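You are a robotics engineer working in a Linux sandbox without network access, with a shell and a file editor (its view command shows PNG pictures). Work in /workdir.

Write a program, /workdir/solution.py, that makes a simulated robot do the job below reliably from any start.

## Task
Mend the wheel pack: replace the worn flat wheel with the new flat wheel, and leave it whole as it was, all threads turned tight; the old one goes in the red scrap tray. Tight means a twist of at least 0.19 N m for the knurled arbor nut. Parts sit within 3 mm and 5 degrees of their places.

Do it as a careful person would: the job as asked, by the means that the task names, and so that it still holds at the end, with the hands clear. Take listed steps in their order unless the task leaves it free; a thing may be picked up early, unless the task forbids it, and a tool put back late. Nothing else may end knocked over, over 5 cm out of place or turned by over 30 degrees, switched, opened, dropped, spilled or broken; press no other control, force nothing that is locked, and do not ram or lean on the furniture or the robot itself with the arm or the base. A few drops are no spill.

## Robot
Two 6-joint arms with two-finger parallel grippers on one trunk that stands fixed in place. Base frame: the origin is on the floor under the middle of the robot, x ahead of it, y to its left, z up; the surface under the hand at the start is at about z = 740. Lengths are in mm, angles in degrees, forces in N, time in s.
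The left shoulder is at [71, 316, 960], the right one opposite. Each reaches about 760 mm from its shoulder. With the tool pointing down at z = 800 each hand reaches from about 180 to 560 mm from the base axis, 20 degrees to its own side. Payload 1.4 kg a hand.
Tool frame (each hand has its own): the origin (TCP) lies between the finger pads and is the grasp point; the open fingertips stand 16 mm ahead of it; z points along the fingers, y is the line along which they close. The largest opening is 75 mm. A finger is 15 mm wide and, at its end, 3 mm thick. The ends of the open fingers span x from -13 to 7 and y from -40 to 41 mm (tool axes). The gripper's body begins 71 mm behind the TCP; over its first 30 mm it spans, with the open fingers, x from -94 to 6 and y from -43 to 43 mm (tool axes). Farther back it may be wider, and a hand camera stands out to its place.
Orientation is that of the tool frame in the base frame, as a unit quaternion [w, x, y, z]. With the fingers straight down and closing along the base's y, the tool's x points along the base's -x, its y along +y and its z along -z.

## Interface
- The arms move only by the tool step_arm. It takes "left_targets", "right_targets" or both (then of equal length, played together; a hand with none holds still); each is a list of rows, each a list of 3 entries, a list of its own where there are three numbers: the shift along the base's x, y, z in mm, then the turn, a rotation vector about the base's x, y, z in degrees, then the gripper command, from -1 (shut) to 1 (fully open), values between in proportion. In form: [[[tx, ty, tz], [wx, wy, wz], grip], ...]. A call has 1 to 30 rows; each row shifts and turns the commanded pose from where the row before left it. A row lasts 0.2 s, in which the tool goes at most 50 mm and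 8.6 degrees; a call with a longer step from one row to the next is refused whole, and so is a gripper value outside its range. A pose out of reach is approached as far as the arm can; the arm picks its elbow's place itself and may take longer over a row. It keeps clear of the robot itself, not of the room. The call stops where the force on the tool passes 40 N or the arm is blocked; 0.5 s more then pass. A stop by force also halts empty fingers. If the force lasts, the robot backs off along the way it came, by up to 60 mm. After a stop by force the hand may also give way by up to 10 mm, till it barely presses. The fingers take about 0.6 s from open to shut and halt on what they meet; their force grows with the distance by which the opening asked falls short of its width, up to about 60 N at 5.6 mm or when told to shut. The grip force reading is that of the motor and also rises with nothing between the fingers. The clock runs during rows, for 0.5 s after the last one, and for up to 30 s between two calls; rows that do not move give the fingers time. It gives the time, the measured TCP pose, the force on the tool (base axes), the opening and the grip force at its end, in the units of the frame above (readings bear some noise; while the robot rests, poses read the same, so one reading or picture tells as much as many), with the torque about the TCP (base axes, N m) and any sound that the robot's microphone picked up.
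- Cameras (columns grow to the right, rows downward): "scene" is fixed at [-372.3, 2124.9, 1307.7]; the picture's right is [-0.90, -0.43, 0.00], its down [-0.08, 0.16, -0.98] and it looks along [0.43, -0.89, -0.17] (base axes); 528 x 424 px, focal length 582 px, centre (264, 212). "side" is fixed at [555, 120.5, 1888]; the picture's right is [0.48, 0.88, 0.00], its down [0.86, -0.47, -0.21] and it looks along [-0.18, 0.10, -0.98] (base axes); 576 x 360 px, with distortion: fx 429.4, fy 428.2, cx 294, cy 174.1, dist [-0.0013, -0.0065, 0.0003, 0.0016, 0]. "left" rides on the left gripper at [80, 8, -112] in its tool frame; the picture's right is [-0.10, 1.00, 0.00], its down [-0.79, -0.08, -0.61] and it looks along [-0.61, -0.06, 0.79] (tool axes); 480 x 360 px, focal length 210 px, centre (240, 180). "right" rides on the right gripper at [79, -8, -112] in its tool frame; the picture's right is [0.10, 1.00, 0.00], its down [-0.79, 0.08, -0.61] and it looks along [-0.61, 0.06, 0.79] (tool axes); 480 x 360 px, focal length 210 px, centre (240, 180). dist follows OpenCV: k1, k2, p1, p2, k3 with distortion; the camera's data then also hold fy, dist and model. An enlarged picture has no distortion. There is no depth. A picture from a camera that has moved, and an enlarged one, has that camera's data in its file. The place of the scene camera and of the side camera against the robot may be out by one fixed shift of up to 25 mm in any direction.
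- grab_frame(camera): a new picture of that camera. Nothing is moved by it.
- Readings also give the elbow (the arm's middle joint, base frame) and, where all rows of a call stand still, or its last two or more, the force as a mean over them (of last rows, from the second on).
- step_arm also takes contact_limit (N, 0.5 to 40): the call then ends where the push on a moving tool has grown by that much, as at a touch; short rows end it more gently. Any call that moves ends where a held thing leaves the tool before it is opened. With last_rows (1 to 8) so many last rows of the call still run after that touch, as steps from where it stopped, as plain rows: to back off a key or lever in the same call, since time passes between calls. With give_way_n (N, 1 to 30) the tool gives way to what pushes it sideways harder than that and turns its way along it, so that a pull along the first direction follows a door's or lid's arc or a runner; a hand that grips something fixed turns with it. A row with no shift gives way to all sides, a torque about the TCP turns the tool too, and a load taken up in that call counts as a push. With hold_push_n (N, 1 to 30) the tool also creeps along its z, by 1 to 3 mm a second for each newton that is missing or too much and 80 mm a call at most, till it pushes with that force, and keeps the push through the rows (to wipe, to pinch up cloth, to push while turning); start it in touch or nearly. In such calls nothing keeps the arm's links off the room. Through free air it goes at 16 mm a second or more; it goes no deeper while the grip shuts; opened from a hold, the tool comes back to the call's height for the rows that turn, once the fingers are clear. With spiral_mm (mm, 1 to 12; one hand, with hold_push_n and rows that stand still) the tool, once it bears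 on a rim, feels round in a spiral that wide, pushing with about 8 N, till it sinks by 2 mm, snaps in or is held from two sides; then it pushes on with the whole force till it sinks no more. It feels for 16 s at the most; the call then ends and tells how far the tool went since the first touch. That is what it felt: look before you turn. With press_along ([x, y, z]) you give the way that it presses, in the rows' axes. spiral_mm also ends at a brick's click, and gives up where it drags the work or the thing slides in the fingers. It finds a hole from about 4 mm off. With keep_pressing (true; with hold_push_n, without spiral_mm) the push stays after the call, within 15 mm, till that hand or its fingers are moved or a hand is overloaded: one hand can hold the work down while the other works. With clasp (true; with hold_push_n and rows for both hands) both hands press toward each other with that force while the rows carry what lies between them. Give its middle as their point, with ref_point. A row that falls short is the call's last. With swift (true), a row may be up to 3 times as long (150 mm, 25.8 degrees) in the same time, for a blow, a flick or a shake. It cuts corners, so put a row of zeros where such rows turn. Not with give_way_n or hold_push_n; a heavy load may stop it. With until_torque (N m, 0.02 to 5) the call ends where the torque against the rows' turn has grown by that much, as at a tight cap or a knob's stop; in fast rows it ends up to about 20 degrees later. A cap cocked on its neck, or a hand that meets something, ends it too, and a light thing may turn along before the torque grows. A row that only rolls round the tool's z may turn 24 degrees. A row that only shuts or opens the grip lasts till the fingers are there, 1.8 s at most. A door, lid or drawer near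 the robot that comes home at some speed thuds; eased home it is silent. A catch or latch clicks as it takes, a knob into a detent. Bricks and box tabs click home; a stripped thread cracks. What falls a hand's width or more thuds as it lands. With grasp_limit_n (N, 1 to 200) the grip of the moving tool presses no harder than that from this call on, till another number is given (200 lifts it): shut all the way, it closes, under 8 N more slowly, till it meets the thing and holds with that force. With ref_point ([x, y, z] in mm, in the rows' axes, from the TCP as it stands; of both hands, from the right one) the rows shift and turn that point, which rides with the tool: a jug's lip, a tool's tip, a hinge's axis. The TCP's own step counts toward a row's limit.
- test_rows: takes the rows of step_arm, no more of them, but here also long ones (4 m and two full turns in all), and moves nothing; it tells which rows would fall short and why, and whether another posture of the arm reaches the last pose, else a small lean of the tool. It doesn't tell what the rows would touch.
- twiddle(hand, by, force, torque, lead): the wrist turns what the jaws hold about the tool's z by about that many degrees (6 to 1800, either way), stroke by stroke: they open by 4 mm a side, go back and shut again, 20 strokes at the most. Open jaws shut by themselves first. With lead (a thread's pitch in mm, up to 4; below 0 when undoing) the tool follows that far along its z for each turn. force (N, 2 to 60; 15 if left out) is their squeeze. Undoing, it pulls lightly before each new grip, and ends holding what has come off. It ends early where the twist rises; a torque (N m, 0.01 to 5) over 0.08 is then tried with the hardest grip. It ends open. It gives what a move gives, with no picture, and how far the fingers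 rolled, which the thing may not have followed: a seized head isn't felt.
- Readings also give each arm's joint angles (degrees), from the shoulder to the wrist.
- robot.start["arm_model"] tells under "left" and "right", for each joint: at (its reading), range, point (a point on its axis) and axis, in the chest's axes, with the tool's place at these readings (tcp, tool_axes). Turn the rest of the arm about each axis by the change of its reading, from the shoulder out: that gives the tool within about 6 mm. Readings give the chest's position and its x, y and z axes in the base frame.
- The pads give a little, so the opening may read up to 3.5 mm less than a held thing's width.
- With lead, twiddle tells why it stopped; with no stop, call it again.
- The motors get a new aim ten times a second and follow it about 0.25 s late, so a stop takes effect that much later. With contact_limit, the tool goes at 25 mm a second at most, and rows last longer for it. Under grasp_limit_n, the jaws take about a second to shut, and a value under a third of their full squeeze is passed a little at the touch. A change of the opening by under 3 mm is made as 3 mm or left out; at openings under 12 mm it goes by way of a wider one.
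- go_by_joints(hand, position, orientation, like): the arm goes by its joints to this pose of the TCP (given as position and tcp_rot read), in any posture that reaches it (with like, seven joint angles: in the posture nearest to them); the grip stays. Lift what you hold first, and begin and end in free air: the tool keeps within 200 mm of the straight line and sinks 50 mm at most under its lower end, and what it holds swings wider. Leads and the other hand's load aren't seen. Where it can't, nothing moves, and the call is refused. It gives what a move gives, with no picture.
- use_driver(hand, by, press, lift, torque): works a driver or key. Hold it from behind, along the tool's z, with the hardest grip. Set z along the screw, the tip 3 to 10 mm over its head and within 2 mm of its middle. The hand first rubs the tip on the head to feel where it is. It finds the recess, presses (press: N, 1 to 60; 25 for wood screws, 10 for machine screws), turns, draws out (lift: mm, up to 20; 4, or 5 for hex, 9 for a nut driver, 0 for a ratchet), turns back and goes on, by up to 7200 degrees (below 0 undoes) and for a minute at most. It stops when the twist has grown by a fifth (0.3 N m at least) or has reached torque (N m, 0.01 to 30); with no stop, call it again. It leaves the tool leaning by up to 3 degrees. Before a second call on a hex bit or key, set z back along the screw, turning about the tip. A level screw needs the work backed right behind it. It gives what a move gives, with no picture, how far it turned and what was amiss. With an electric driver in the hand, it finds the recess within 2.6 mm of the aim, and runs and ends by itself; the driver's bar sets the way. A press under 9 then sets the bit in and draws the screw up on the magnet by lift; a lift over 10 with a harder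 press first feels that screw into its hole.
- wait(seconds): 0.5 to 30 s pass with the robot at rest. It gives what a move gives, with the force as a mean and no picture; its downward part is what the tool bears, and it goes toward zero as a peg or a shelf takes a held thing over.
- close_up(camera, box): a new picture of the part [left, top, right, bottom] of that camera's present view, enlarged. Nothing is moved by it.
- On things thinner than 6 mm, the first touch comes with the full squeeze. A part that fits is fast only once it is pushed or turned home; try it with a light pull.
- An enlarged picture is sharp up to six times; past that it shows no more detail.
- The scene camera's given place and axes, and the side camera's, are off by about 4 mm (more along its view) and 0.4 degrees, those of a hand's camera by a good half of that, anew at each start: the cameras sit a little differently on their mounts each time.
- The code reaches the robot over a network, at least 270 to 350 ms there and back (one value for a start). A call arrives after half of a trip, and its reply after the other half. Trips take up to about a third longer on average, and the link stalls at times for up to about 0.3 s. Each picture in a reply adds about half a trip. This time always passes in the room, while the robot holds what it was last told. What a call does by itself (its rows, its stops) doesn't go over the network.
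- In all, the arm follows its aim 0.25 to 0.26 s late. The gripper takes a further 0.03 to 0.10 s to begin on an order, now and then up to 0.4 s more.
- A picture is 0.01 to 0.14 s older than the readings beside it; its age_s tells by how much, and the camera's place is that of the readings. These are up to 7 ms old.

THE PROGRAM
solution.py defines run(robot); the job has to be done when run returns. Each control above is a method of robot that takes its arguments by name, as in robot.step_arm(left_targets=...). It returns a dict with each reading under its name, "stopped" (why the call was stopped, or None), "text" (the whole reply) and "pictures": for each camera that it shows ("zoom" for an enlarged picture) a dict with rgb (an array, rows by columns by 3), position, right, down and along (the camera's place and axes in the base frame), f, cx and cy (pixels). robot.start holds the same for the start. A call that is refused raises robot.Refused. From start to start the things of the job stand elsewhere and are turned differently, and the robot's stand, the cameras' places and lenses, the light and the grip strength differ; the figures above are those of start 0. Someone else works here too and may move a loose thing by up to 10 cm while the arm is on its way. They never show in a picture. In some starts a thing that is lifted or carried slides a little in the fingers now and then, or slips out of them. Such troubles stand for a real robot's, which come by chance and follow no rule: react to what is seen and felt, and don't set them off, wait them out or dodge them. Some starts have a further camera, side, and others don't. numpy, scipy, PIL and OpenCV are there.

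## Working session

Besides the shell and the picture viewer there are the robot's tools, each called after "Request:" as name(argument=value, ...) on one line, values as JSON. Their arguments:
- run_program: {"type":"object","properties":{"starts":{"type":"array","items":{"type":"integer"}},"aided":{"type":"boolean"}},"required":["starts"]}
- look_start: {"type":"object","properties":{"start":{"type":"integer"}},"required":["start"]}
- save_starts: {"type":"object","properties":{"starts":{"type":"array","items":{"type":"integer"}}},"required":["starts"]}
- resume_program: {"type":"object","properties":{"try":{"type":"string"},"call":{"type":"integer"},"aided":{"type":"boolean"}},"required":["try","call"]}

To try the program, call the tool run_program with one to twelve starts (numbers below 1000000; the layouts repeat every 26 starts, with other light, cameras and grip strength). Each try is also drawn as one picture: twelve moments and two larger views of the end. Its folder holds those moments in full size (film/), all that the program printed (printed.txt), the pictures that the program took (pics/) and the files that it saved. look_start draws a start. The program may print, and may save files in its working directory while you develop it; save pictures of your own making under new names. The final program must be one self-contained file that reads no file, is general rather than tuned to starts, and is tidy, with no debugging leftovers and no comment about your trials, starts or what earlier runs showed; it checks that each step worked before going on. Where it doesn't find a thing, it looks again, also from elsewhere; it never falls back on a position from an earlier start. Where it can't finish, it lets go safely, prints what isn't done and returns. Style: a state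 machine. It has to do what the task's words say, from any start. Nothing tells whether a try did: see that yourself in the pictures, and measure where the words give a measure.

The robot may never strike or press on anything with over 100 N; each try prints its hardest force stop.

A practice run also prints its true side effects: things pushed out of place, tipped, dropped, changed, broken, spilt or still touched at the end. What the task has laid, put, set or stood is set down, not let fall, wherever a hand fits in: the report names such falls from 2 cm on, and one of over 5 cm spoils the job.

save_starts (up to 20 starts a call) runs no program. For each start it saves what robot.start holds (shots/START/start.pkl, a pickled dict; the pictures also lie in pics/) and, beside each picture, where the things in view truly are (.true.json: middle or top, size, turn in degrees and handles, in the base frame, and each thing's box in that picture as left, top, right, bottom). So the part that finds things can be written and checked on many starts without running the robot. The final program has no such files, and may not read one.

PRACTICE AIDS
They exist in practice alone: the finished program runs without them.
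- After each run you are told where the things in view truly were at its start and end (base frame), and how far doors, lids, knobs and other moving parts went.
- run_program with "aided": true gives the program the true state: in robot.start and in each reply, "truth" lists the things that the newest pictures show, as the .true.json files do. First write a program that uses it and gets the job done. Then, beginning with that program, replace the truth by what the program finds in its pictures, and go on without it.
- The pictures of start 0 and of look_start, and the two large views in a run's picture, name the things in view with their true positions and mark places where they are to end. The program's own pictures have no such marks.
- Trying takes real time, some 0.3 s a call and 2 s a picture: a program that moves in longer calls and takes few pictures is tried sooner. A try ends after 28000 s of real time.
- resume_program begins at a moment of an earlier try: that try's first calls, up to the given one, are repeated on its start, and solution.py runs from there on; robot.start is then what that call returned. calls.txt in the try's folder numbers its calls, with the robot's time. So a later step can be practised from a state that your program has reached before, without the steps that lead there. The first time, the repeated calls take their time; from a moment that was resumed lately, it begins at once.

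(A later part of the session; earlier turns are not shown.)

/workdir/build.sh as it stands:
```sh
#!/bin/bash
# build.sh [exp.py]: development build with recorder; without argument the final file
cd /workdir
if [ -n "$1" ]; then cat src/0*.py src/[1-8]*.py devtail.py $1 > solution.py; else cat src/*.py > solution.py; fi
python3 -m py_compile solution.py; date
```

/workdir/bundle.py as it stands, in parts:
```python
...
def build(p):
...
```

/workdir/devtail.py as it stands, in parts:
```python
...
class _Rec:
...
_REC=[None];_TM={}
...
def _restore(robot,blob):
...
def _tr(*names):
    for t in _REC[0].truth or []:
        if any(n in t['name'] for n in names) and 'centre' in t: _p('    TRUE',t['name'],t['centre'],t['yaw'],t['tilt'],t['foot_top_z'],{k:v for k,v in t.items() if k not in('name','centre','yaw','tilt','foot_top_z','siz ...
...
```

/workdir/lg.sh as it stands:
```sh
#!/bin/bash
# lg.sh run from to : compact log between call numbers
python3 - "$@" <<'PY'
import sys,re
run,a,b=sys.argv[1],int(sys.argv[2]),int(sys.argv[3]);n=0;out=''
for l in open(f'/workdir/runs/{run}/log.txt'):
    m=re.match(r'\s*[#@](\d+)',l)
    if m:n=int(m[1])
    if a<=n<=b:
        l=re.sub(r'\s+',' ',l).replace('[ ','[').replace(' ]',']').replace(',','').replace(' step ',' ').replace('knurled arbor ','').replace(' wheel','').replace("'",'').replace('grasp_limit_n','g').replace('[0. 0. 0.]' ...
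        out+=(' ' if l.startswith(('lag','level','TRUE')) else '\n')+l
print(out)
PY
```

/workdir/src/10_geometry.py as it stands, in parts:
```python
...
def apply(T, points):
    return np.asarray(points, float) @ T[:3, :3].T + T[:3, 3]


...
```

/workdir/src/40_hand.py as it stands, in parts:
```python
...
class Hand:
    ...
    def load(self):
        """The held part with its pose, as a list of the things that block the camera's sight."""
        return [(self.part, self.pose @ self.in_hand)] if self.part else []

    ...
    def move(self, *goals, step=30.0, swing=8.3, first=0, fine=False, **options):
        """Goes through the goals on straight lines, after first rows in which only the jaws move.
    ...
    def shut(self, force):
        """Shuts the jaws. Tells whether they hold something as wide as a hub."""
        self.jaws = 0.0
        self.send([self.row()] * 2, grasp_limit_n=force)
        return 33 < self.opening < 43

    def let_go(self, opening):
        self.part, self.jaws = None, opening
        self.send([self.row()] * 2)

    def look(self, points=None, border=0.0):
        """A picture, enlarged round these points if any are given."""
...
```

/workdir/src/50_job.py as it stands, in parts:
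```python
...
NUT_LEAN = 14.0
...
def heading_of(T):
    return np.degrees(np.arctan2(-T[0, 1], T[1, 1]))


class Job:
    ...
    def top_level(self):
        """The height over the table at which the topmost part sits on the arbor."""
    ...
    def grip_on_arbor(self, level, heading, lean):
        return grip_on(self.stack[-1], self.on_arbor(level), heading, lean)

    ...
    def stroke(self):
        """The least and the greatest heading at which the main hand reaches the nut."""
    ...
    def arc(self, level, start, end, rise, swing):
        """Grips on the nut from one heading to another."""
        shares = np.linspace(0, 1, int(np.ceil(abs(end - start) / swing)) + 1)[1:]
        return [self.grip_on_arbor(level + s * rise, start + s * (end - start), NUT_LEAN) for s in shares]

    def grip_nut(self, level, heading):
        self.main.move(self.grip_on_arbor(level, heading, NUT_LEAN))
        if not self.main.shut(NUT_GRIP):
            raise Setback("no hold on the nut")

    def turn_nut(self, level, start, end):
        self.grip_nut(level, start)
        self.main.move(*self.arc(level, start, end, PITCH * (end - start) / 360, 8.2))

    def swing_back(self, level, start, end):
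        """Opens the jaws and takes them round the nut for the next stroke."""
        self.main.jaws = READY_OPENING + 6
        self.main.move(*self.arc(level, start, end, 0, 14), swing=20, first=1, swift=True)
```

```bash
cd /workdir && ./lg.sh 010_start8 422 462 | cut -c1-200 | grep -v "find pack span 6"; ./lg.sh 010_start8 462 520 | grep level | sed 's/.*level/level/' | cut -c1-60 | tr '\n' ';'; python3 - <<'EOF'
import re,glob,collections,numpy as np
D=collections.defaultdict(list)
for f in glob.glob('/workdir/runs/010*/log.txt'):
    for l in open(f):
        m=re.match(r'\s*@(\d+) find (.*) span (\S+) s=(\S+)',l)
        if m: D[m[2]].append((float(m[4]),f.split('/')[-2]+':'+m[1]))
print()
for k,v in D.items():
    v=sorted(set(v));print(k,len(v),np.percentile([x[0] for x in v],[5,25,50,95]).round(2),v[:4])
EOF
```

```text
@422 find nut span 5 s=0.85 at [438.74 425.52 763.87] d [-0.07 -0.02 0.23] rot [0.15 -0.24 0.02] TRUE nut [434.0 421.0 772.0] -89.0 0 [764.0 780.0]
== slip_on (call 422 cpu 51) [new flat bevel thick spacer dish] [nut]
#423 t602 l n16 [115.9 -207.9 109.6] [-0.3 1.6 42.6] -> [551.6 212.4 897.4] F [-6.2 1.9 -1.1] T [-0.03 -0.07 0.01] w 36.3 49.4 lag [0. -1.4 2.8] [-0.27 -0.04 0.03]
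@424 find pack span 20 s=0.72 at [555.03 219.78 740.66] d [-0.33 1.75 0.66] rot [-0.11 0.23 0.68]
#425 t604 l n3 [0.4 2. -11.3] [-0.1 0.2 0.6] -> [551.9 214.7 883.8] F [-6.1 1.1 -1.9] T [0.0 0.04 0.0] w 36.3 50.2 lag [-0.1 -1.1 0.5] [-0.04 0.35 -0.15]
@426 find nut span 5 s=0.81 at [555.06 216.7 863.67] d [-0.13 -0.23 0.18] rot [-0.12 0.07 0.23] TRUE nut [552.0 213.0 872.0] -46.0 0 [864.0 880.0]
#428 t607 l n1 [0.5 1.6 -0.6] [0.2 0.1 0.1] -> [552.5 215.7 882.6] F [3.4 -0.4 0.4] T [0.02 0.01 0.0] w 36.3 50.2 lag [0. -1.7 -0.1] [-0.24 0.24 -0.19]
@429 find nut span 5 s=0.81 at [555.34 216.96 862.55] d [-0.01 -0.04 0.03] rot [-0.11 -0.03 0.08] TRUE nut [553.0 215.0 870.0] -46.0 0 [862.0 878.0]
#431 t609 l n3 [0. -1.1 -7.6] [0.1 -0.1 -0.1] -> [552.4 215.2 877.9] F [8.1 -1.9 5.9] T [0.24 0.62 -0.03] w 36.3 50.1 lag [-0.1 -1.1 2.8] [-0.36 -0.07 -0.13]
@432 find nut span 5 s=0.81 at [555.27 216.9 857.84] d [-0.06 0.05 0.06] rot [0.18 0.44 0.01] TRUE nut [553.0 215.0 866.0] -46.0 0 [858.0 874.0]
== start_thread (call 433 cpu 53) [new flat bevel thick spacer dish] [nut]
#434 t613 l n7 [-1.1 0.4 -1.6] [-0.4 -2. -48.3] -> [551.3 215.2 877.0] F [5.4 -1.1 7.1] T [-0.05 -0.04 0.11] w 36.3 50.2 lag [-0.1 -1.5 3.5] [-0.23 -0.31 0.27]
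@436 find nut span 5 s=0.84 at [555.15 217.72 858.41] d [-0.46 0.02 0.29] rot [0.25 1.02 -0.63] TRUE nut [553.0 215.0 866.0] -93.0 0 [858.0 874.0]
#437 t616 l n7 [0.1 -0.2 -0.9] [-0.6 -2.6 -43.6] -> [551.0 217.4 876.3] F [-9.4 1.5 4.7] T [0.01 -0.2 0.1] w 36.3 50.1 lag [-0.5 0.9 3.7] [-0.1 -0.01 0.38]
@439 find nut span 5 s=0.87 at [555.19 218.19 858.24] d [-0.26 0.11 0.12] rot [0.2 0.91 -1.04] TRUE nut [553.0 215.0 866.0] -137.0 0 [858.0 874.0]
#440 t620 l n7 [0.2 1.4 -0.6] [-0.8 -2.6 -43.2] -> [551.1 218.1 876.2] F [-3.7 -0.2 4.1] T [0.03 0.46 0.08] w 36.3 49.7 lag [-0.6 0.2 4.2] [-0.36 -0.08 0.82]
@442 find nut span 5 s=0.88 at [555.6 218.33 857.98] d [-0.13 0.1 0.02] rot [0.94 0.76 -0.09] TRUE nut [553.0 215.0 866.0] -180.0 0 [858.0 874.0]
#443 t622 l n1 [-0.6 0.2 4.2] [-0.4 -0.1 0.8] -> [551.1 218.2 877.0] F [-0.2 0.1 1.9] T [0.04 0.26 0.0] w 36.3 50.0 lag [0. 0.1 0.8] [0.03 0.03 0.11]
#444 t624 l n2 0 0 -> [551.0 218.3 876.4] F [1.7 0.2 0.2] T [-0.02 0.02 0.03] w 56.2 0.0 lag [-0.1 0.2 0.2] [0.03 0.06 0.27]
@445 find pack span 8 s=0.72 at [555.56 218.16 741.07] d [0.2 0.13 1.07] rot [-0.05 -0.05 0.23] level 118.0 TRUE nut [553.0 215.0 866.0] -180.0 0 [858.0 874.0]
== screw_on (call 445 cpu 54) [new flat bevel thick spacer dish nut] []
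#446 t628 l n17 [-0.9 -2.8 29.1] [2.3 8.7 129.4] -> [550.6 215.6 906.4] F [5.2 -0.8 1.1] T [0.02 0.06 -0.03] w 56.2 0.1 lag [0.4 0.3 1.1] [-0.17 -0.13 -0.34]
@447 find pack span 8 s=0.76 at [558.55 219.11 740.33] d [3.19 1.08 0.33] rot [0.55 -0.73 -0.41] level 117.6 TRUE nut [553.0 215.0 866.0] -180.0 0 [858.0 874.0]
#448 t631 l n3 [1.1 -0.5 -27.1] [0.5 -0.8 -0.3] -> [550.4 215.4 876.0] F [12.5 -0.9 0.8] T [-0.04 0.07 0.0] w 56.2 0.0 lag [-0.9 0.6 -2.2] [-0.08 0.08 -0.15]
@449 find pack span 8 s=0.76 at [556.51 216.85 740.63] d [1.16 -1.17 0.63] rot [0.05 -0.11 -0.02] level 117.8 TRUE nut [553.0 215.0 866.0] -180.0 0 [858.0 874.0]
#450 t633 l n1 [0.9 -1.3 0.8] [0.1 -0.1 -0.1] -> [551.8 213.5 878.2] F [-6.5 1.2 -1.4] T [-0.01 0.02 -0.01] w 56.2 0.1 lag [-0.4 -0. -0.8] [-0.28 -0.12 -0.08]
#451 t635 l n2 0 0 {g: 30.0} -> [551.6 212.8 876.0] F [-6.6 0.5 0.1] T [-0.14 -0.16 0.01] w 37.4 26.0 lag [-0.6 -0.7 -3.] [-0.22 0.03 -0.17]
#452 t639 l n16 [0.5 3.3 -0.6] [0.3 -4.4 -129.9] -> [550.8 217.5 876.1] F [-7.7 1.1 -3.9] T [-0.07 -0.01 0.04] w 37.1 27.8 lag [-1.9 0.7 -2.3] [0.17 0.57 0.26]
#453 t642 l n11 [-0.5 -3.3 0.] [-0.3 4.4 129.9] {swift: True} -> [552.2 213.3 878.4] F [11.1 -2.6 0.6] T [0.04 0.08 -0.03] w 62.0 0.1 lag [0. -0.2 -0.] [-0.17 -0.07 -0.17]
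@454 find pack span 8 s=0.75 at [555.29 219.45 739.9] d [-0.07 1.42 -0.1] rot [-0.01 0.01 0.13] level 117.2 TRUE nut [553.0 215.0 865.0] 52.0 0 [857.0 873.0]
#455 t644 l n1 [0. 1.5 -0.1] [0. 0. 0.2] -> [551.7 214.7 877.2] F [-6.9 1.1 -2.6] T [-0.01 -0.05 0.0] w 62.0 0.1 lag [-0.5 -0.3 -1.1] [-0.13 0.07 -0.25]
#456 t646 l n2 0 0 {g: 30.0} -> [552.3 215.1 877.5] F [-1.8 -0.1 0.1] T [-0.02 0.0 -0.04] w 37.4 25.5 lag [0.1 0.1 -0.8] [-0.11 0.19 0.17]
#457 t650 l n16 [0.5 3.2 -0.6] [0.3 -4.4 -130.] -> [550.9 217.0 877.0] F [8.0 -0.4 3.2] T [-0.03 0.3 0.08] w 37.4 25.9 lag [-1.8 -1.2 -0.7] [-0.02 0.48 0.84]
#458 t654 l n11 [-0.5 -3.2 0.] [-0.3 4.4 130.] {swift: True} -> [551.7 214.2 877.5] F [-6.8 1.4 -1.3] T [-0.09 0.03 -0.05] w 62.4 0.0 lag [-0.5 -0.8 -0.2] [-0.03 -0.12 -0.21]
@459 find pack span 8 s=0.75 at [554.49 218.54 738.35] d [-0.86 0.51 -1.65] rot [0.09 0.18 -0.1] level 116.6 TRUE nut [553.0 215.0 865.0] -77.0 0 [857.0 873.0]
#460 t656 l n1 [-0.5 0.3 -1.7] [0. 0.2 -0.1] -> [550.2 215.3 874.6] F [6.4 -1.1 0.8] T [0.06 -0.04 0.06] w 62.4 0.1 lag [-1.5 -0. -1.4] [-0.22 -0.02 0.11]
#461 t658 l n2 0 0 {g: 30.0} -> [551.4 214.2 874.9] F [-6.8 1.9 0.1] T [-0.09 -0.16 0.04] w 36.7 26.6 lag [-0.3 -1.1 -1.1] [-0.28 0.06 0.27]
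#462 t662 l n16 [0.5 3.2 -0.5] [0. -4.3 -130.] -> [550.8 218.7 875.0] F [10.9 -0.5 2.7] T [-0.06 0.07 0.08] w 36.7 25.6 lag [-1.4 0.2 -0.5] [0.06 0.71 0.32]
level 116.0 TRUE nut [553.0 215.0 864.0] 151.0 0 [856.0 872.;level 115.4 TRUE nut [553.0 215.0 864.0] 23.0 0 [856.0 872.0;level 114.8 TRUE nut [553.0 215.0 863.0] -106.0 0 [855.0 871;level 114.2 TRUE nut [553.0 215.0 863.0] 124.0 0 [855.0 871.;level 113.6 TRUE nut [553.0 215.0 862.0] -3.0 0 [854.0 870.0;level 113.2 TRUE nut [553.0 215.0 861.0] -131.0 0 [853.0 869;level 112.8 TRUE nut [553.0 215.0 861.0] 99.0 0 [853.0 869.0;level 112.2 TRUE nut [553.0 215.0 860.0] -29.0 0 [852.0 868.;level 111.8 TRUE nut [553.0 215.0 860.0] -158.0 0 [852.0 868;level 111.2 TRUE nut [553.0 215.0 859.0] 73.0 0 [851.0 867.0;level 110.6 TRUE nut [553.0 215.0 859.0] -58.0 0 [851.0 867.;level 110.0 TRUE nut [553.0 215.0 858.0] 174.0 0 [850.0 866.;
fingers 8 [0.9  0.91 0.93 0.94] [(0.9, '010_start18:3'), (0.9, '010_start8:3'), (0.91, '010_start8:4'), (0.93, '010_start18:4')]
wheel pack 190 [0.71 0.74 0.76 0.81] [(0.22, '010_start3:17'), (0.69, '010_start8:7'), (0.7, '010_start8:194'), (0.7, '010_start8:292')]
red scrap tray 14 [0.69 0.77 0.8  0.9 ] [(0.61, '010_start1:208'), (0.73, '010_start1:218'), (0.75, '010_start18:195'), (0.77, '010_start18:10')]
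new flat wheel 22 [0.65 0.69 0.72 0.82] [(0.61, '010_start8:266'), (0.65, '010_start8:254'), (0.66, '010_start8:275'), (0.68, '010_start8:269')]
knurled arbor nut 22 [0.79 0.81 0.82 0.87] [(0.77, '010_start1:96'), (0.79, '010_start3:85'), (0.8, '010_start1:107'), (0.8, '010_start8:113')]
dish wheel 20 [0.65 0.7  0.78 0.83] [(0.6, '010_start8:398'), (0.65, '010_start8:401'), (0.66, '010_start1:116'), (0.66, '010_start8:395')]
thick spacer 21 [0.76 0.85 0.88 0.91] [(0.74, '010_start8:369'), (0.76, '010_start8:366'), (0.81, '010_start8:338'), (0.83, '010_start8:170')]
bevel wheel 24 [0.72 0.75 0.76 0.83] [(0.66, '010_start8:331'), (0.72, '010_start8:328'), (0.74, '010_start8:319'), (0.75, '010_start8:179')]
worn flat wheel 34 [0.64 0.75 0.79 0.84] [(0.59, '010_start8:234'), (0.61, '010_start18:204'), (0.65, '010_start8:203'), (0.69, '010_start1:180')]
```

```bash
cd /workdir && cat > mkresume.py <<'EOF'
# mkresume.py run call exp.py : builds a development solution that starts from the recorded state
import sys,pickle,base64,os
run,call,exp=sys.argv[1],int(sys.argv[2]),sys.argv[3]
f=open(f'/workdir/runs/{run}/states.pkl','rb');S=[]
while True:
    try:S.append(pickle.load(f))
    except EOFError:break
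n,name,blob=[s for s in S if s[0]==call][-1]
open('/workdir/_exp.py','w').write(f'''import base64
def _begin(robot):
    robot=_REC[0]=_Rec(robot);robot.n={n}
    J=_restore(robot,base64.b64decode({base64.b64encode(blob)!r}))
    return robot,J,getattr(J,{name!r})
'''+open(exp).read())
print(n,name);os.system('/workdir/build.sh _exp.py')
EOF
cat > exp_tight.py <<'EOF'
def run(robot):
    robot,J,_=_begin(robot)
    hand,(end,start)=J.main,J.stroke()
    for k in range(2):
        level=J.top_level()
        J.turn_nut(level,start,end+15)
        J.swing_back(level,end+15,start)
    level=J.top_level()
    J.grip_nut(level,start)
    h=start
    for d in [10,8]+[3]*22:
        hand.move(*J.arc(level,h,h-d,0,4));h-=d
        hand.look(apply(hand.pose,[[0,0,0]]),5);_tr('nut')
        if hand.torque[2]>1.3: break
    hand.move(hand.pose);hand.let_go(56);J.top_level()
EOF
python3 mkresume.py 010_start8 519 exp_tight.py
```

```text
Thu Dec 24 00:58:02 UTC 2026
519 tighten
```

Request:
resume_program(try="010_start8", call=519, aided=true)

```text
start 8: the program crashed; ended at 849 s after 46 calls; force stops 0; side effects: wp nut is still touched; picture: runs/011_start8/film.png
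truly, at the start (base frame, mm): new flat wheel middle [398.0, -139.0, 750.0], turned 9.0 degrees; bevel wheel middle [553.0, 215.0, 814.0], turned -90.0 degrees; thick spacer middle [553.0, 215.0, 828.0], turned -90.0 degrees; dish wheel middle [553.0, 215.0, 841.0], turned -90.0 degrees; knurled arbor nut middle [553.0, 215.0, 857.0], turned -90.0 degrees; worn flat wheel middle [553.0, 215.0, 794.0], turned -90.0 degrees; red scrap tray top [564.0, -223.0, 744.0], turned -10.0 degrees; desk code reader middle [503.0, -45.0, 769.0], turned -80.0 degrees
truly, at the end (base frame, mm): new flat wheel middle [553.0, 215.0, 794.0], turned 52.0 degrees; bevel wheel middle [553.0, 215.0, 814.0], turned -89.0 degrees; thick spacer middle [553.0, 215.0, 828.0], turned -89.0 degrees; dish wheel middle [553.0, 215.0, 841.0], turned -89.0 degrees; knurled arbor nut middle [553.0, 215.0, 857.0], turned -46.0 degrees; worn flat wheel middle [565.0, -227.0, 754.0], turned -152.0 degrees; red scrap tray top [564.0, -223.0, 744.0], turned -10.0 degrees; wheel pack leaflet middle [793.0, 142.0, 873.0], turned -93.0 degrees; desk code reader middle [503.0, -45.0, 769.0], turned -80.0 degrees; red scrap tray middle [564.0, -223.0, 751.0], turned -10.0 degrees
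Traceback (most recent call last):
  File "solution.py", line 1466, in run
    hand.move(*J.arc(level,h,h-d,0,4));h-=d
    ~~~~~~~~~^^^^^^^^^^^^^^^^^^^^^^^^^
  File "solution.py", line 730, in move
    return self.send(rows, **options)
           ~~~~~~~~~^^^^^^^^^^^^^^^^^
  File "solution.py", line 1443, in _send
    try: return _send0(self,rows,**k)
                ~~~~~~^^^^^^^^^^^^^^^
  File "solution.py", line 713, in send
    raise Setback(f"the {self.side} hand didn't get there: {stopped}")
<run_path>.Setback: the left hand didn't get there: stopped in row 1 (left hand): the held thing left the tool; the commanded pose is now the measured one
```

```bash
cd /workdir; ./lg.sh 011_start8 519 600 | sed 's/-> \[[^]]*\]//; s/\[8[0-9.]* 8[0-9.]*\]//' | cut -c1-220
```

```text
@520 find pack span 8 s=0.74 at [555.37 218.02 739.96] d [0.01 -0.01 -0.04] rot [-0.01 0.02 0.01] level 110.2 TRUE nut [553.0 215.0 858.0] 174.0 0 
#521 t796 l n1 [1.1 0.2 1.9] [0. -0.2 -0.1]  F [-12.4 2.6 -2.0] T [-0.06 -0.02 -0.09] w 62.0 0.1 lag [-0.4 -0.8 0.4] [-0.19 -0.01 -0.27]
#522 t798 l n2 0 0 {g: 30.0}  F [-6.9 0.6 -0.2] T [-0.04 -0.17 -0.01] w 37.4 25.9 lag [-0.6 0. -0.3] [-0.22 0.22 0.01]
#523 t802 l n15 [0.1 3.1 -0.5] [0.5 -3.9 -114.9]  F [-1.3 0.2 -0.1] T [-0.06 0.19 0.11] w 37.4 26.2 lag [-2.5 -0.5 -0.3] [-0.1 0.54 0.74]
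#524 t805 l n10 [-0.1 -3.1 0.5] [-0.6 3.9 114.9] {swift: True}  F [-9.1 1.1 -1.7] T [-0.04 -0.01 -0.08] w 62.4 0.0 lag [0.1 -0.9 0.4] [-0.35 -0.25 -0.31]
@525 find pack span 8 s=0.74 at [553.94 218.65 738.53] d [-1.41 0.63 -1.47] rot [0.05 0.25 0.08] level 109.6 TRUE nut [553.0 215.0 858.0] 60.0 0 
#526 t807 l n1 [-0.9 0.6 -2.1] [0.1 0.2 0.1]  F [0.1 -1.2 1.0] T [-0.01 -0.01 -0.05] w 62.4 0.1 lag [0.4 -0.8 1.4] [-0.22 -0.22 -0.06]
#527 t809 l n2 0 0 {g: 30.0}  F [-7.6 1.2 0.0] T [0.02 -0.14 -0.04] w 37.1 27.6 lag [0.2 -1.2 0.7] [-0.06 -0.25 -0.21]
#528 t814 l n15 [0.2 3. -0.5] [0. -3.8 -114.9]  F [-7.2 -1.1 0.3] T [-0.02 -0.16 0.36] w 36.3 26.8 lag [0.2 -2.4 0.2] [-0.94 0.1 2.]
#529 t817 l n10 [-0.2 -3. 0.5] [0. 3.8 114.9] {swift: True}  F [5.6 -0.9 0.8] T [-0.02 0.04 -0.07] w 62.4 0.0 lag [1.4 -0.7 -0.1] [-0.16 -0.31 -0.22]
@530 find pack span 8 s=0.75 at [555.67 217.65 740.32] d [0.31 -0.37 0.32] rot [0.01 -0.1 -0.06] level 109.0 TRUE nut [553.0 215.0 857.0] -43.0 0 
#531 t819 l n1 [0.1 -0.4 -0.3] [0. -0.1 0.]  F [8.4 -1.5 0.3] T [-0.01 0.06 -0.02] w 62.4 0.0 lag [0.1 -1.1 -0.9] [-0.16 0.04 -0.2]
#532 t821 l n2 0 0 {g: 30.0}  F [5.8 -1.1 1.4] T [0.01 0.16 0.06] w 37.1 27.2 lag [0.3 -1.2 -0.7] [-0.07 0.09 -0.09]
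#533 t823 l n3 [-0.2 0.2 0.] [0. -0.3 -10.]  F [-11.9 1.0 -0.3] T [-0.07 -0.13 0.42] w 37.4 28.3 lag [0.8 -1.2 -1.2] [-0.05 0.09 2.21] TRUE nut [553.0 215.0 857.0] -46.0 0 
#535 t824 l n2 [-0.2 0.2 0.] [0. -0.3 -8.]  F [-4.6 -0.2 -0.3] T [0.11 0.13 0.29] w 37.4 29.0 lag [1.6 0.4 -0.9] [-0.06 -0.33 1.98] TRUE nut [553.0 215.0 857.0] -46.0 0 
#537 t826 l n1 0 [0.1 -0.1 -3.]  F [7.9 -2.2 1.5] T [0.14 0.12 0.13] w 37.1 26.4 lag [2.5 -0.1 -0.6] [0.11 -0.77 0.96] TRUE nut [553.0 215.0 857.0] -46.0 0 
#539 t828 l n1 [-0.1 0.1 0.] [0. -0.1 -3.]  F [12.3 -3.1 0.4] T [0.15 0.19 0.01] w 36.7 27.0 lag [2.8 0.9 -0.2] [-0.09 -0.89 0.9] TRUE nut [553.0 215.0 857.0] -46.0 0 
#541 t829 l n1 [0. 0.1 0.] [0. -0.1 -3.]  F [-10.0 1.4 0.6] T [0.05 -0.23 0.09] w 36.3 25.5 lag [3. 0. -0.7] [-0.02 -0.97 1.53] TRUE nut [553.0 215.0 857.0] -46.0 0 
#543 t831 l n1 [-0.1 0.1 0.] [0. -0.1 -3.]  F [-0.5 -1.5 0.2] T [0.02 0.0 0.5] w 36.3 26.2 lag [3.1 -0.2 -0.3] [0. -0.71 2.86] TRUE nut [553.0 215.0 857.0] -47.0 0 
#545 t832 l n1 [0. 0.1 0.] [0. -0.1 -3.]  F [4.0 -1.1 0.1] T [0.11 0.13 0.5] w 36.3 26.6 lag [3.3 -0.2 -0.3] [-0.04 -0.7 3.25] TRUE nut [553.0 215.0 857.0] -47.0 0 
#547 t834 l n1 0 [0. -0.1 -3.]  F [14.1 -2.9 0.8] T [0.26 0.17 0.55] w 36.7 28.8 lag [4.3 0.1 0.] [-0.15 -1.28 3.14] TRUE nut [553.0 215.0 857.0] -47.0 0 
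#549 t835 l n1 [-0.1 0.1 0.] [0. -0.1 -3.]  F [-1.1 -1.3 0.0] T [0.37 0.19 0.48] w 37.1 29.4 lag [5.3 0.6 -0.7] [-0.04 -1.24 3.1] TRUE nut [553.0 215.0 857.0] -46.0 0 
#551 t836 l n1 [0. 0.1 0.] [0. -0.1 -3.]  F [8.0 -1.6 0.1] T [0.25 0.14 0.47] w 37.1 30.2 lag [6. 0. -0.3] [-0.1 -1.6 2.94] TRUE nut [553.0 215.0 857.0] -46.0 0 
#553 t838 l n1 [0. 0.1 0.] [0. -0.1 -3.]  F [-6.1 0.1 0.2] T [0.08 0.04 0.17] w 37.1 29.6 lag [7.1 0.5 -0.7] [-0.09 -1.85 1.99] TRUE nut [553.0 215.0 857.0] -46.0 0 
#555 t839 l n1 [0. 0.1 0.] [0. -0.1 -3.]  F [9.6 -2.8 0.5] T [0.05 0.01 0.22] w 36.3 26.3 lag [8.7 -0.3 -0.4] [-0.34 -2.01 1.14] TRUE nut [553.0 215.0 857.0] -46.0 0 
#557 t841 l n1 [0. 0.1 0.] [0. -0.1 -3.]  F [5.7 -0.5 0.3] T [0.0 0.06 0.26] w 35.9 25.8 lag [9.4 -0.9 -0.3] [-0.39 -2.05 1.37] TRUE nut [553.0 215.0 857.0] -46.0 0 
#559 t843 l n1 [0. 0.1 0.] [0. -0.1 -3.]  F [12.0 -3.0 -0.8] T [0.12 -0.04 0.37] w 35.9 26.5 lag [10.1 -0.9 0.] [-0.38 -2.3 2.06] TRUE nut [553.0 215.0 857.0] -46.0 0 
#561 t844 l n1 [0. 0.1 0.] [0.1 -0.1 -3.]  F [8.7 -2.8 -1.2] T [0.13 0.03 0.42] w 35.9 27.0 lag [10.9 -1.9 -0.4] [-0.51 -2.47 2.07] TRUE nut [553.0 215.0 857.0] -46.0 0 
#563 t846 l n1 [0. 0.1 0.] [0. -0.1 -3.]  F [6.4 -1.9 -0.6] T [0.11 0.0 -0.02] w 34.3 26.4 lag [12.5 -1.6 -0.2] [-0.41 -2.91 -0.1] TRUE nut [553.0 215.0 857.0] -46.0 0 
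#565 t849 l n1 [0. 0.1 0.] [0. -0.1 -3.]  F [0.6 -0.8 1.0] T [0.02 -0.1 -0.01] w 0.0 0.7 stopped in row 1 (left hand): the held thing left the tool; the commanded pose is now the measured one [stopped in row 1 (left hand
```

```bash
cd /workdir && cat > exp_tight.py <<'EOF'
def run(robot):
    robot,J,_=_begin(robot)
    hand,(end,start)=J.main,J.stroke()
    def peek():
        hand.look(apply(hand.pose,[[0,0,0]]),5);_tr('nut')
    for k in range(4):
        level=J.top_level()
        hand.move(J.grip_on_arbor(level,start,NUT_LEAN));hand.shut(200)
        st=hand.move(*J.arc(level,start,end,-.5,3),until_torque=.3);peek()
        if st: break
        J.swing_back(level,end,start)
    h=heading_of(hand.pose)
    for d in [1.5]*8:
        hand.move(*J.arc(level,h,h-d,0,4));h-=d;peek()
        if hand.torque[2]>1.3: break
    hand.move(hand.pose);peek();hand.let_go(56);J.top_level()
    J.swing_back(level,h,end+30);h=end+30
    level=J.top_level();hand.move(J.grip_on_arbor(level,h,NUT_LEAN));hand.shut(200)
    for d in [-1.5]*10:
        hand.move(*J.arc(level,h,h-d,0,4));h-=d;peek()
    hand.move(hand.pose);peek();hand.let_go(56)
EOF
python3 mkresume.py 010_start8 519 exp_tight.py
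```

```text
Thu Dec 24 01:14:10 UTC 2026
519 tighten
```

Request:
resume_program(try="010_start8", call=519, aided=true)

```text
start 8: the program ran to its end; ended at 864 s after 60 calls; force stops 0; side effects: none; picture: runs/012_start8/film.png
truly, at the start (base frame, mm): new flat wheel middle [398.0, -139.0, 750.0], turned 9.0 degrees; bevel wheel middle [553.0, 215.0, 814.0], turned -90.0 degrees; thick spacer middle [553.0, 215.0, 828.0], turned -90.0 degrees; dish wheel middle [553.0, 215.0, 841.0], turned -90.0 degrees; knurled arbor nut middle [553.0, 215.0, 857.0], turned -90.0 degrees; worn flat wheel middle [553.0, 215.0, 794.0], turned -90.0 degrees; red scrap tray top [564.0, -223.0, 744.0], turned -10.0 degrees; desk code reader middle [503.0, -45.0, 769.0], turned -80.0 degrees
truly, at the end (base frame, mm): new flat wheel middle [553.0, 215.0, 794.0], turned 52.0 degrees; bevel wheel middle [553.0, 215.0, 814.0], turned -89.0 degrees; thick spacer middle [553.0, 215.0, 828.0], turned -89.0 degrees; dish wheel middle [553.0, 215.0, 841.0], turned -89.0 degrees; knurled arbor nut middle [553.0, 215.0, 857.0], turned -35.0 degrees; worn flat wheel middle [565.0, -227.0, 754.0], turned -152.0 degrees; red scrap tray top [564.0, -223.0, 744.0], turned -10.0 degrees; wheel pack leaflet middle [793.0, 142.0, 873.0], turned -93.0 degrees; desk code reader middle [503.0, -45.0, 769.0], turned -80.0 degrees; red scrap tray middle [564.0, -223.0, 751.0], turned -10.0 degrees
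```

```bash
cd /workdir; ./lg.sh 012_start8 519 600 | sed 's/-> \[[^]]*\]//; s/\[8[0-9.]* 8[0-9.]*\]//' | cut -c1-330
```

```text
@520 find pack span 8 s=0.74 at [555.37 218.01 739.97] d [0.01 -0.02 -0.03] rot [-0.01 0.01 0.01] level 109.8 TRUE nut [553.0 215.0 858.0] 174.0 0 
#521 t796 l n1 [1.1 0.3 1.5] [0. -0.2 -0.1]  F [-6.8 1.3 -1.3] T [-0.05 0.0 -0.06] w 62.0 0.1 lag [-0.3 -0.3 0.9] [-0.04 -0.08 -0.11]
#522 t797 l n2 0 0 {g: 200}  F [-0.1 0.7 0.6] T [0.04 -0.11 -0.01] w 37.1 55.7 lag [-0.7 -0.4 0.4] [-0.15 0.12 -0.1]
#523 t804 l n30 [-0.5 2.4 -0.4] [0.4 -3.1 -88.5] {until_torque: 0.3}  F [5.9 -0.5 2.6] T [-0.33 0.32 0.06] w 37.1 55.6
#524 t808 l n14 [1. 0.8 -0.1] [0.2 -1.4 -41.4] {until_torque: 0.3}  F [-5.3 0.7 0.9] T [-0.15 0.7 0.08] w 37.1 56.4 lag [-2.7 -1.6 0.1] [-0.67 0.56 0.82] TRUE nut [553.0 215.0 858.0] 45.0 0 
#526 t812 l n11 [-0.5 -3.2 0.5] [-0.6 4.5 129.9] {swift: True}  F [-7.1 1.1 -1.2] T [-0.04 -0.03 -0.05] w 62.0 0.0 lag [0.5 0.1 -0.1] [-0. -0.06 -0.11]
@527 find pack span 8 s=0.74 at [553.91 217.81 738.54] d [-1.45 -0.22 -1.46] rot [-0. 0.22 0.01] level 109.4 TRUE nut [553.0 215.0 858.0] 45.0 0 
#528 t814 l n1 [-1. -0.3 -1.9] [0. 0.2 0.]  F [6.3 -1.1 1.0] T [0.01 -0.01 -0.01] w 62.0 0.0 lag [-0.4 0.4 -1.3] [-0. -0. -0.19]
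#529 t815 l n2 0 0 {g: 200}  F [4.6 -0.9 2.0] T [0.24 0.38 0.02] w 36.7 56.0 lag [0.6 0.2 0.3] [-0.06 -0.16 -0.1]
#530 t824 l n30 [-0.4 2.5 -0.3] [0.1 -3.1 -88.5] {until_torque: 0.3}  F [2.5 -0.9 -0.2] T [0.07 -0.18 0.34] w 36.3 55.9
#531 t826 l n14 [1. 0.8 -0.2] [0. -1.4 -41.4] {until_torque: 0.3}  F [-3.9 0.4 -0.3] T [0.01 -0.01 0.02] w 36.7 55.6 stopped in row 4 (left hand): the torque grew by the amount asked; the commanded pose is now the measured one [stopped in row 4 (left hand): the torque grew by the amount asked; the commanded pose is now the measu
#533 t827 l n1 [0.1 3. -0.2] [0.9 -0.3 -1.5]  F [11.4 -1.6 1.1] T [-0.15 0.26 0.33] w 36.7 56.0 lag [0.2 -2.4 0.4] [-0.71 0.11 1.43] TRUE nut [553.0 215.0 857.0] -46.0 0 
#535 t828 l n1 [0.1 0.1 0.] [0. -0.1 -1.5]  F [-4.3 0.2 0.1] T [-0.07 -0.02 0.53] w 36.7 56.0 lag [0. -2.5 0.] [-0.8 0.25 2.8] TRUE nut [553.0 215.0 857.0] -47.0 0 
#537 t830 l n1 0 [0. 0. -1.5]  F [14.6 -2.8 1.4] T [-0.12 0.36 0.78] w 36.7 56.2 lag [0. -2.5 0.5] [-0.96 0.06 4.05] TRUE nut [553.0 215.0 857.0] -47.0 0 
#539 t831 l n1 0 [0. -0.1 -1.5]  F [11.1 -3.3 1.0] T [-0.08 0.23 0.95] w 36.7 56.6 lag [0. -2.9 0.4] [-1.08 0.3 4.9] TRUE nut [553.0 215.0 857.0] -47.0 0 
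#541 t833 l n1 [0.1 0.1 0.] [0. 0. -1.5]  F [-5.8 -0.4 -0.6] T [-0.14 0.03 0.95] w 36.7 55.9 lag [-0.4 -2.9 0.] [-0.77 0.37 5.22] TRUE nut [553.0 215.0 857.0] -47.0 0 
#543 t834 l n1 0 [0. -0.1 -1.5]  F [-5.2 -0.4 -0.8] T [-0.05 0.04 0.87] w 36.7 56.4 lag [-0.7 -2.9 -0.3] [-0.81 0.4 4.9] TRUE nut [553.0 215.0 857.0] -47.0 0 
#545 t836 l n1 0 [0. 0. -1.5]  F [-7.4 -0.7 -0.4] T [0.06 -0.08 0.8] w 37.1 56.1 lag [-1. -1.9 -0.2] [-0.79 0.4 4.42] TRUE nut [553.0 215.0 857.0] -47.0 0 
#547 t837 l n1 [0.1 0.1 0.] [0. -0.1 -1.5]  F [-3.7 -0.3 0.1] T [-0.02 0.06 0.73] w 37.1 56.3 lag [-1.4 -2. -0.1] [-0.67 0.46 3.96] TRUE nut [553.0 215.0 857.0] -47.0 0 
#549 t839 l n1 [-1.4 -2. -0.1] [-0.7 0.5 4.]  F [8.1 -0.5 1.1] T [-0.06 0.32 0.03] w 37.1 55.8 lag [0.1 0.3 0.3] [-0.09 -0.21 0.34] TRUE nut [553.0 215.0 857.0] -46.0 0 
#551 t841 l n2 0 0  F [-1.1 0.7 -0.2] T [-0.02 0.01 0.0] w 56.2 0.0 lag [0.1 0.5 -0.1] [-0.06 -0.1 0.43]
@552 find pack span 8 s=0.73 at [553.04 215.41 739.82] d [-2.32 -2.62 -0.18] rot [-0.57 0.44 -0.13] level 109.4 TRUE nut [553.0 215.0 857.0] -46.0 0 
#553 t843 l n2 [-0.1 0.6 -0.1] [0.1 0.1 -0.5] {swift: True}  F [-12.0 2.1 -1.9] T [-0.03 -0.06 0.0] w 62.0 0.1 lag [-0.5 -0.8 -0.2] [0.12 -0.12 0.]
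@554 find pack span 8 s=0.74 at [554.67 217.38 739.35] d [-0.69 -0.65 -0.65] rot [-0.01 0.01 -0.17] level 109.4 TRUE nut [553.0 215.0 857.0] -46.0 0 
#555 t845 l n1 [-0.6 -0.7 -0.6] [0. 0. -0.2]  F [4.3 -1.1 0.3] T [-0.01 0.03 0.06] w 62.0 0.1 lag [-0.7 0.1 -0.7] [0.18 -0.04 -0.06]
#556 t847 l n2 0 0 {g: 200}  F [4.4 0.0 0.8] T [-0.12 0.1 -0.03] w 37.1 55.9 lag [-0.3 0.4 -0.4] [0.41 -0.14 -0.14]
#557 t848 l n1 0 [0. 0.1 1.5]  F [9.5 -1.3 1.5] T [-0.04 0.22 -0.31] w 37.1 55.8 lag [0.2 1.1 -0.1] [0.49 -0.26 -1.41] TRUE nut [553.0 215.0 857.0] -46.0 0 
#559 t849 l n1 [-0.1 0. 0.] [0. 0.1 1.5]  F [-4.1 1.9 0.3] T [0.02 -0.17 -0.35] w 37.1 55.9 lag [0.3 1.4 -0.6] [0.38 -0.15 -2.43] TRUE nut [553.0 215.0 857.0] -46.0 0 
#561 t851 l n1 [0. -0.1 0.] [0. 0. 1.5]  F [-12.9 1.8 -0.1] T [-0.01 -0.2 -0.43] w 37.1 56.0 lag [0.2 1.9 -0.7] [0.56 -0.07 -2.16] TRUE nut [553.0 215.0 857.0] -45.0 0 
#563 t852 l n1 0 [0.1 0.1 1.5]  F [-2.6 1.4 0.3] T [-0.01 -0.08 -0.37] w 37.1 56.5 lag [0.2 1.4 -0.5] [0.45 -0.09 -2.46] TRUE nut [553.0 215.0 857.0] -43.0 0 
#565 t854 l n1 [-0.1 0. 0.] [0. 0.1 1.5]  F [-4.6 1.8 0.2] T [-0.1 -0.14 -0.41] w 37.1 56.2 lag [0.2 0.7 -0.2] [0.5 -0.21 -2.45] TRUE nut [553.0 215.0 857.0] -42.0 0 
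#567 t855 l n1 [0. -0.1 0.] [0. 0. 1.5]  F [7.0 -0.7 1.4] T [0.06 0.21 -0.34] w 37.1 56.3 lag [0.3 1.3 -0.2] [0.33 -0.18 -2.51] TRUE nut [553.0 215.0 857.0] -40.0 0 
#569 t856 l n1 0 [0. 0.1 1.5]  F [-6.6 2.1 -0.3] T [-0.04 -0.15 -0.3] w 37.1 56.5 lag [0.2 0.9 -0.4] [0.6 -0.03 -2.66] TRUE nut [553.0 215.0 857.0] -39.0 0 
#571 t858 l n1 [0. -0.1 0.] [0. 0.1 1.5]  F [-7.8 1.2 -0.3] T [0.05 -0.2 -0.34] w 37.1 56.0 lag [0.3 1.1 -0.5] [0.64 -0.02 -2.33] TRUE nut [553.0 215.0 857.0] -37.0 0 
#573 t859 l n1 [-0.1 0. 0.] [0. 0. 1.5]  F [4.7 0.5 1.5] T [-0.05 0.27 -0.29] w 37.1 55.7 lag [0.2 0.9 -0.4] [0.57 -0.38 -2.16] TRUE nut [553.0 215.0 857.0] -36.0 0 
#575 t861 l n1 0 [0. 0.1 1.5]  F [4.0 -0.1 1.7] T [0.07 -0.09 -0.31] w 37.1 56.2 lag [0.3 1.3 -0.3] [0.57 -0.26 -2.22] TRUE nut [553.0 215.0 857.0] -35.0 0 
#577 t862 l n1 [0.3 1.3 -0.3] [0.6 -0.3 -2.2]  F [1.6 -0.7 0.9] T [-0.03 -0.08 0.02] w 37.1 56.2 lag [0.1 0.2 -0.2] [0.03 0.14 -0.24] TRUE nut [553.0 215.0 857.0] -35.0 0 
#579 t864 l n2 0 0  F [-0.8 0.7 -0.8] T [-0.04 -0.01 0.02] w 56.2 0.1 lag [0.1 0.2 -0.2] [0.03 0.14 -0.24]
```

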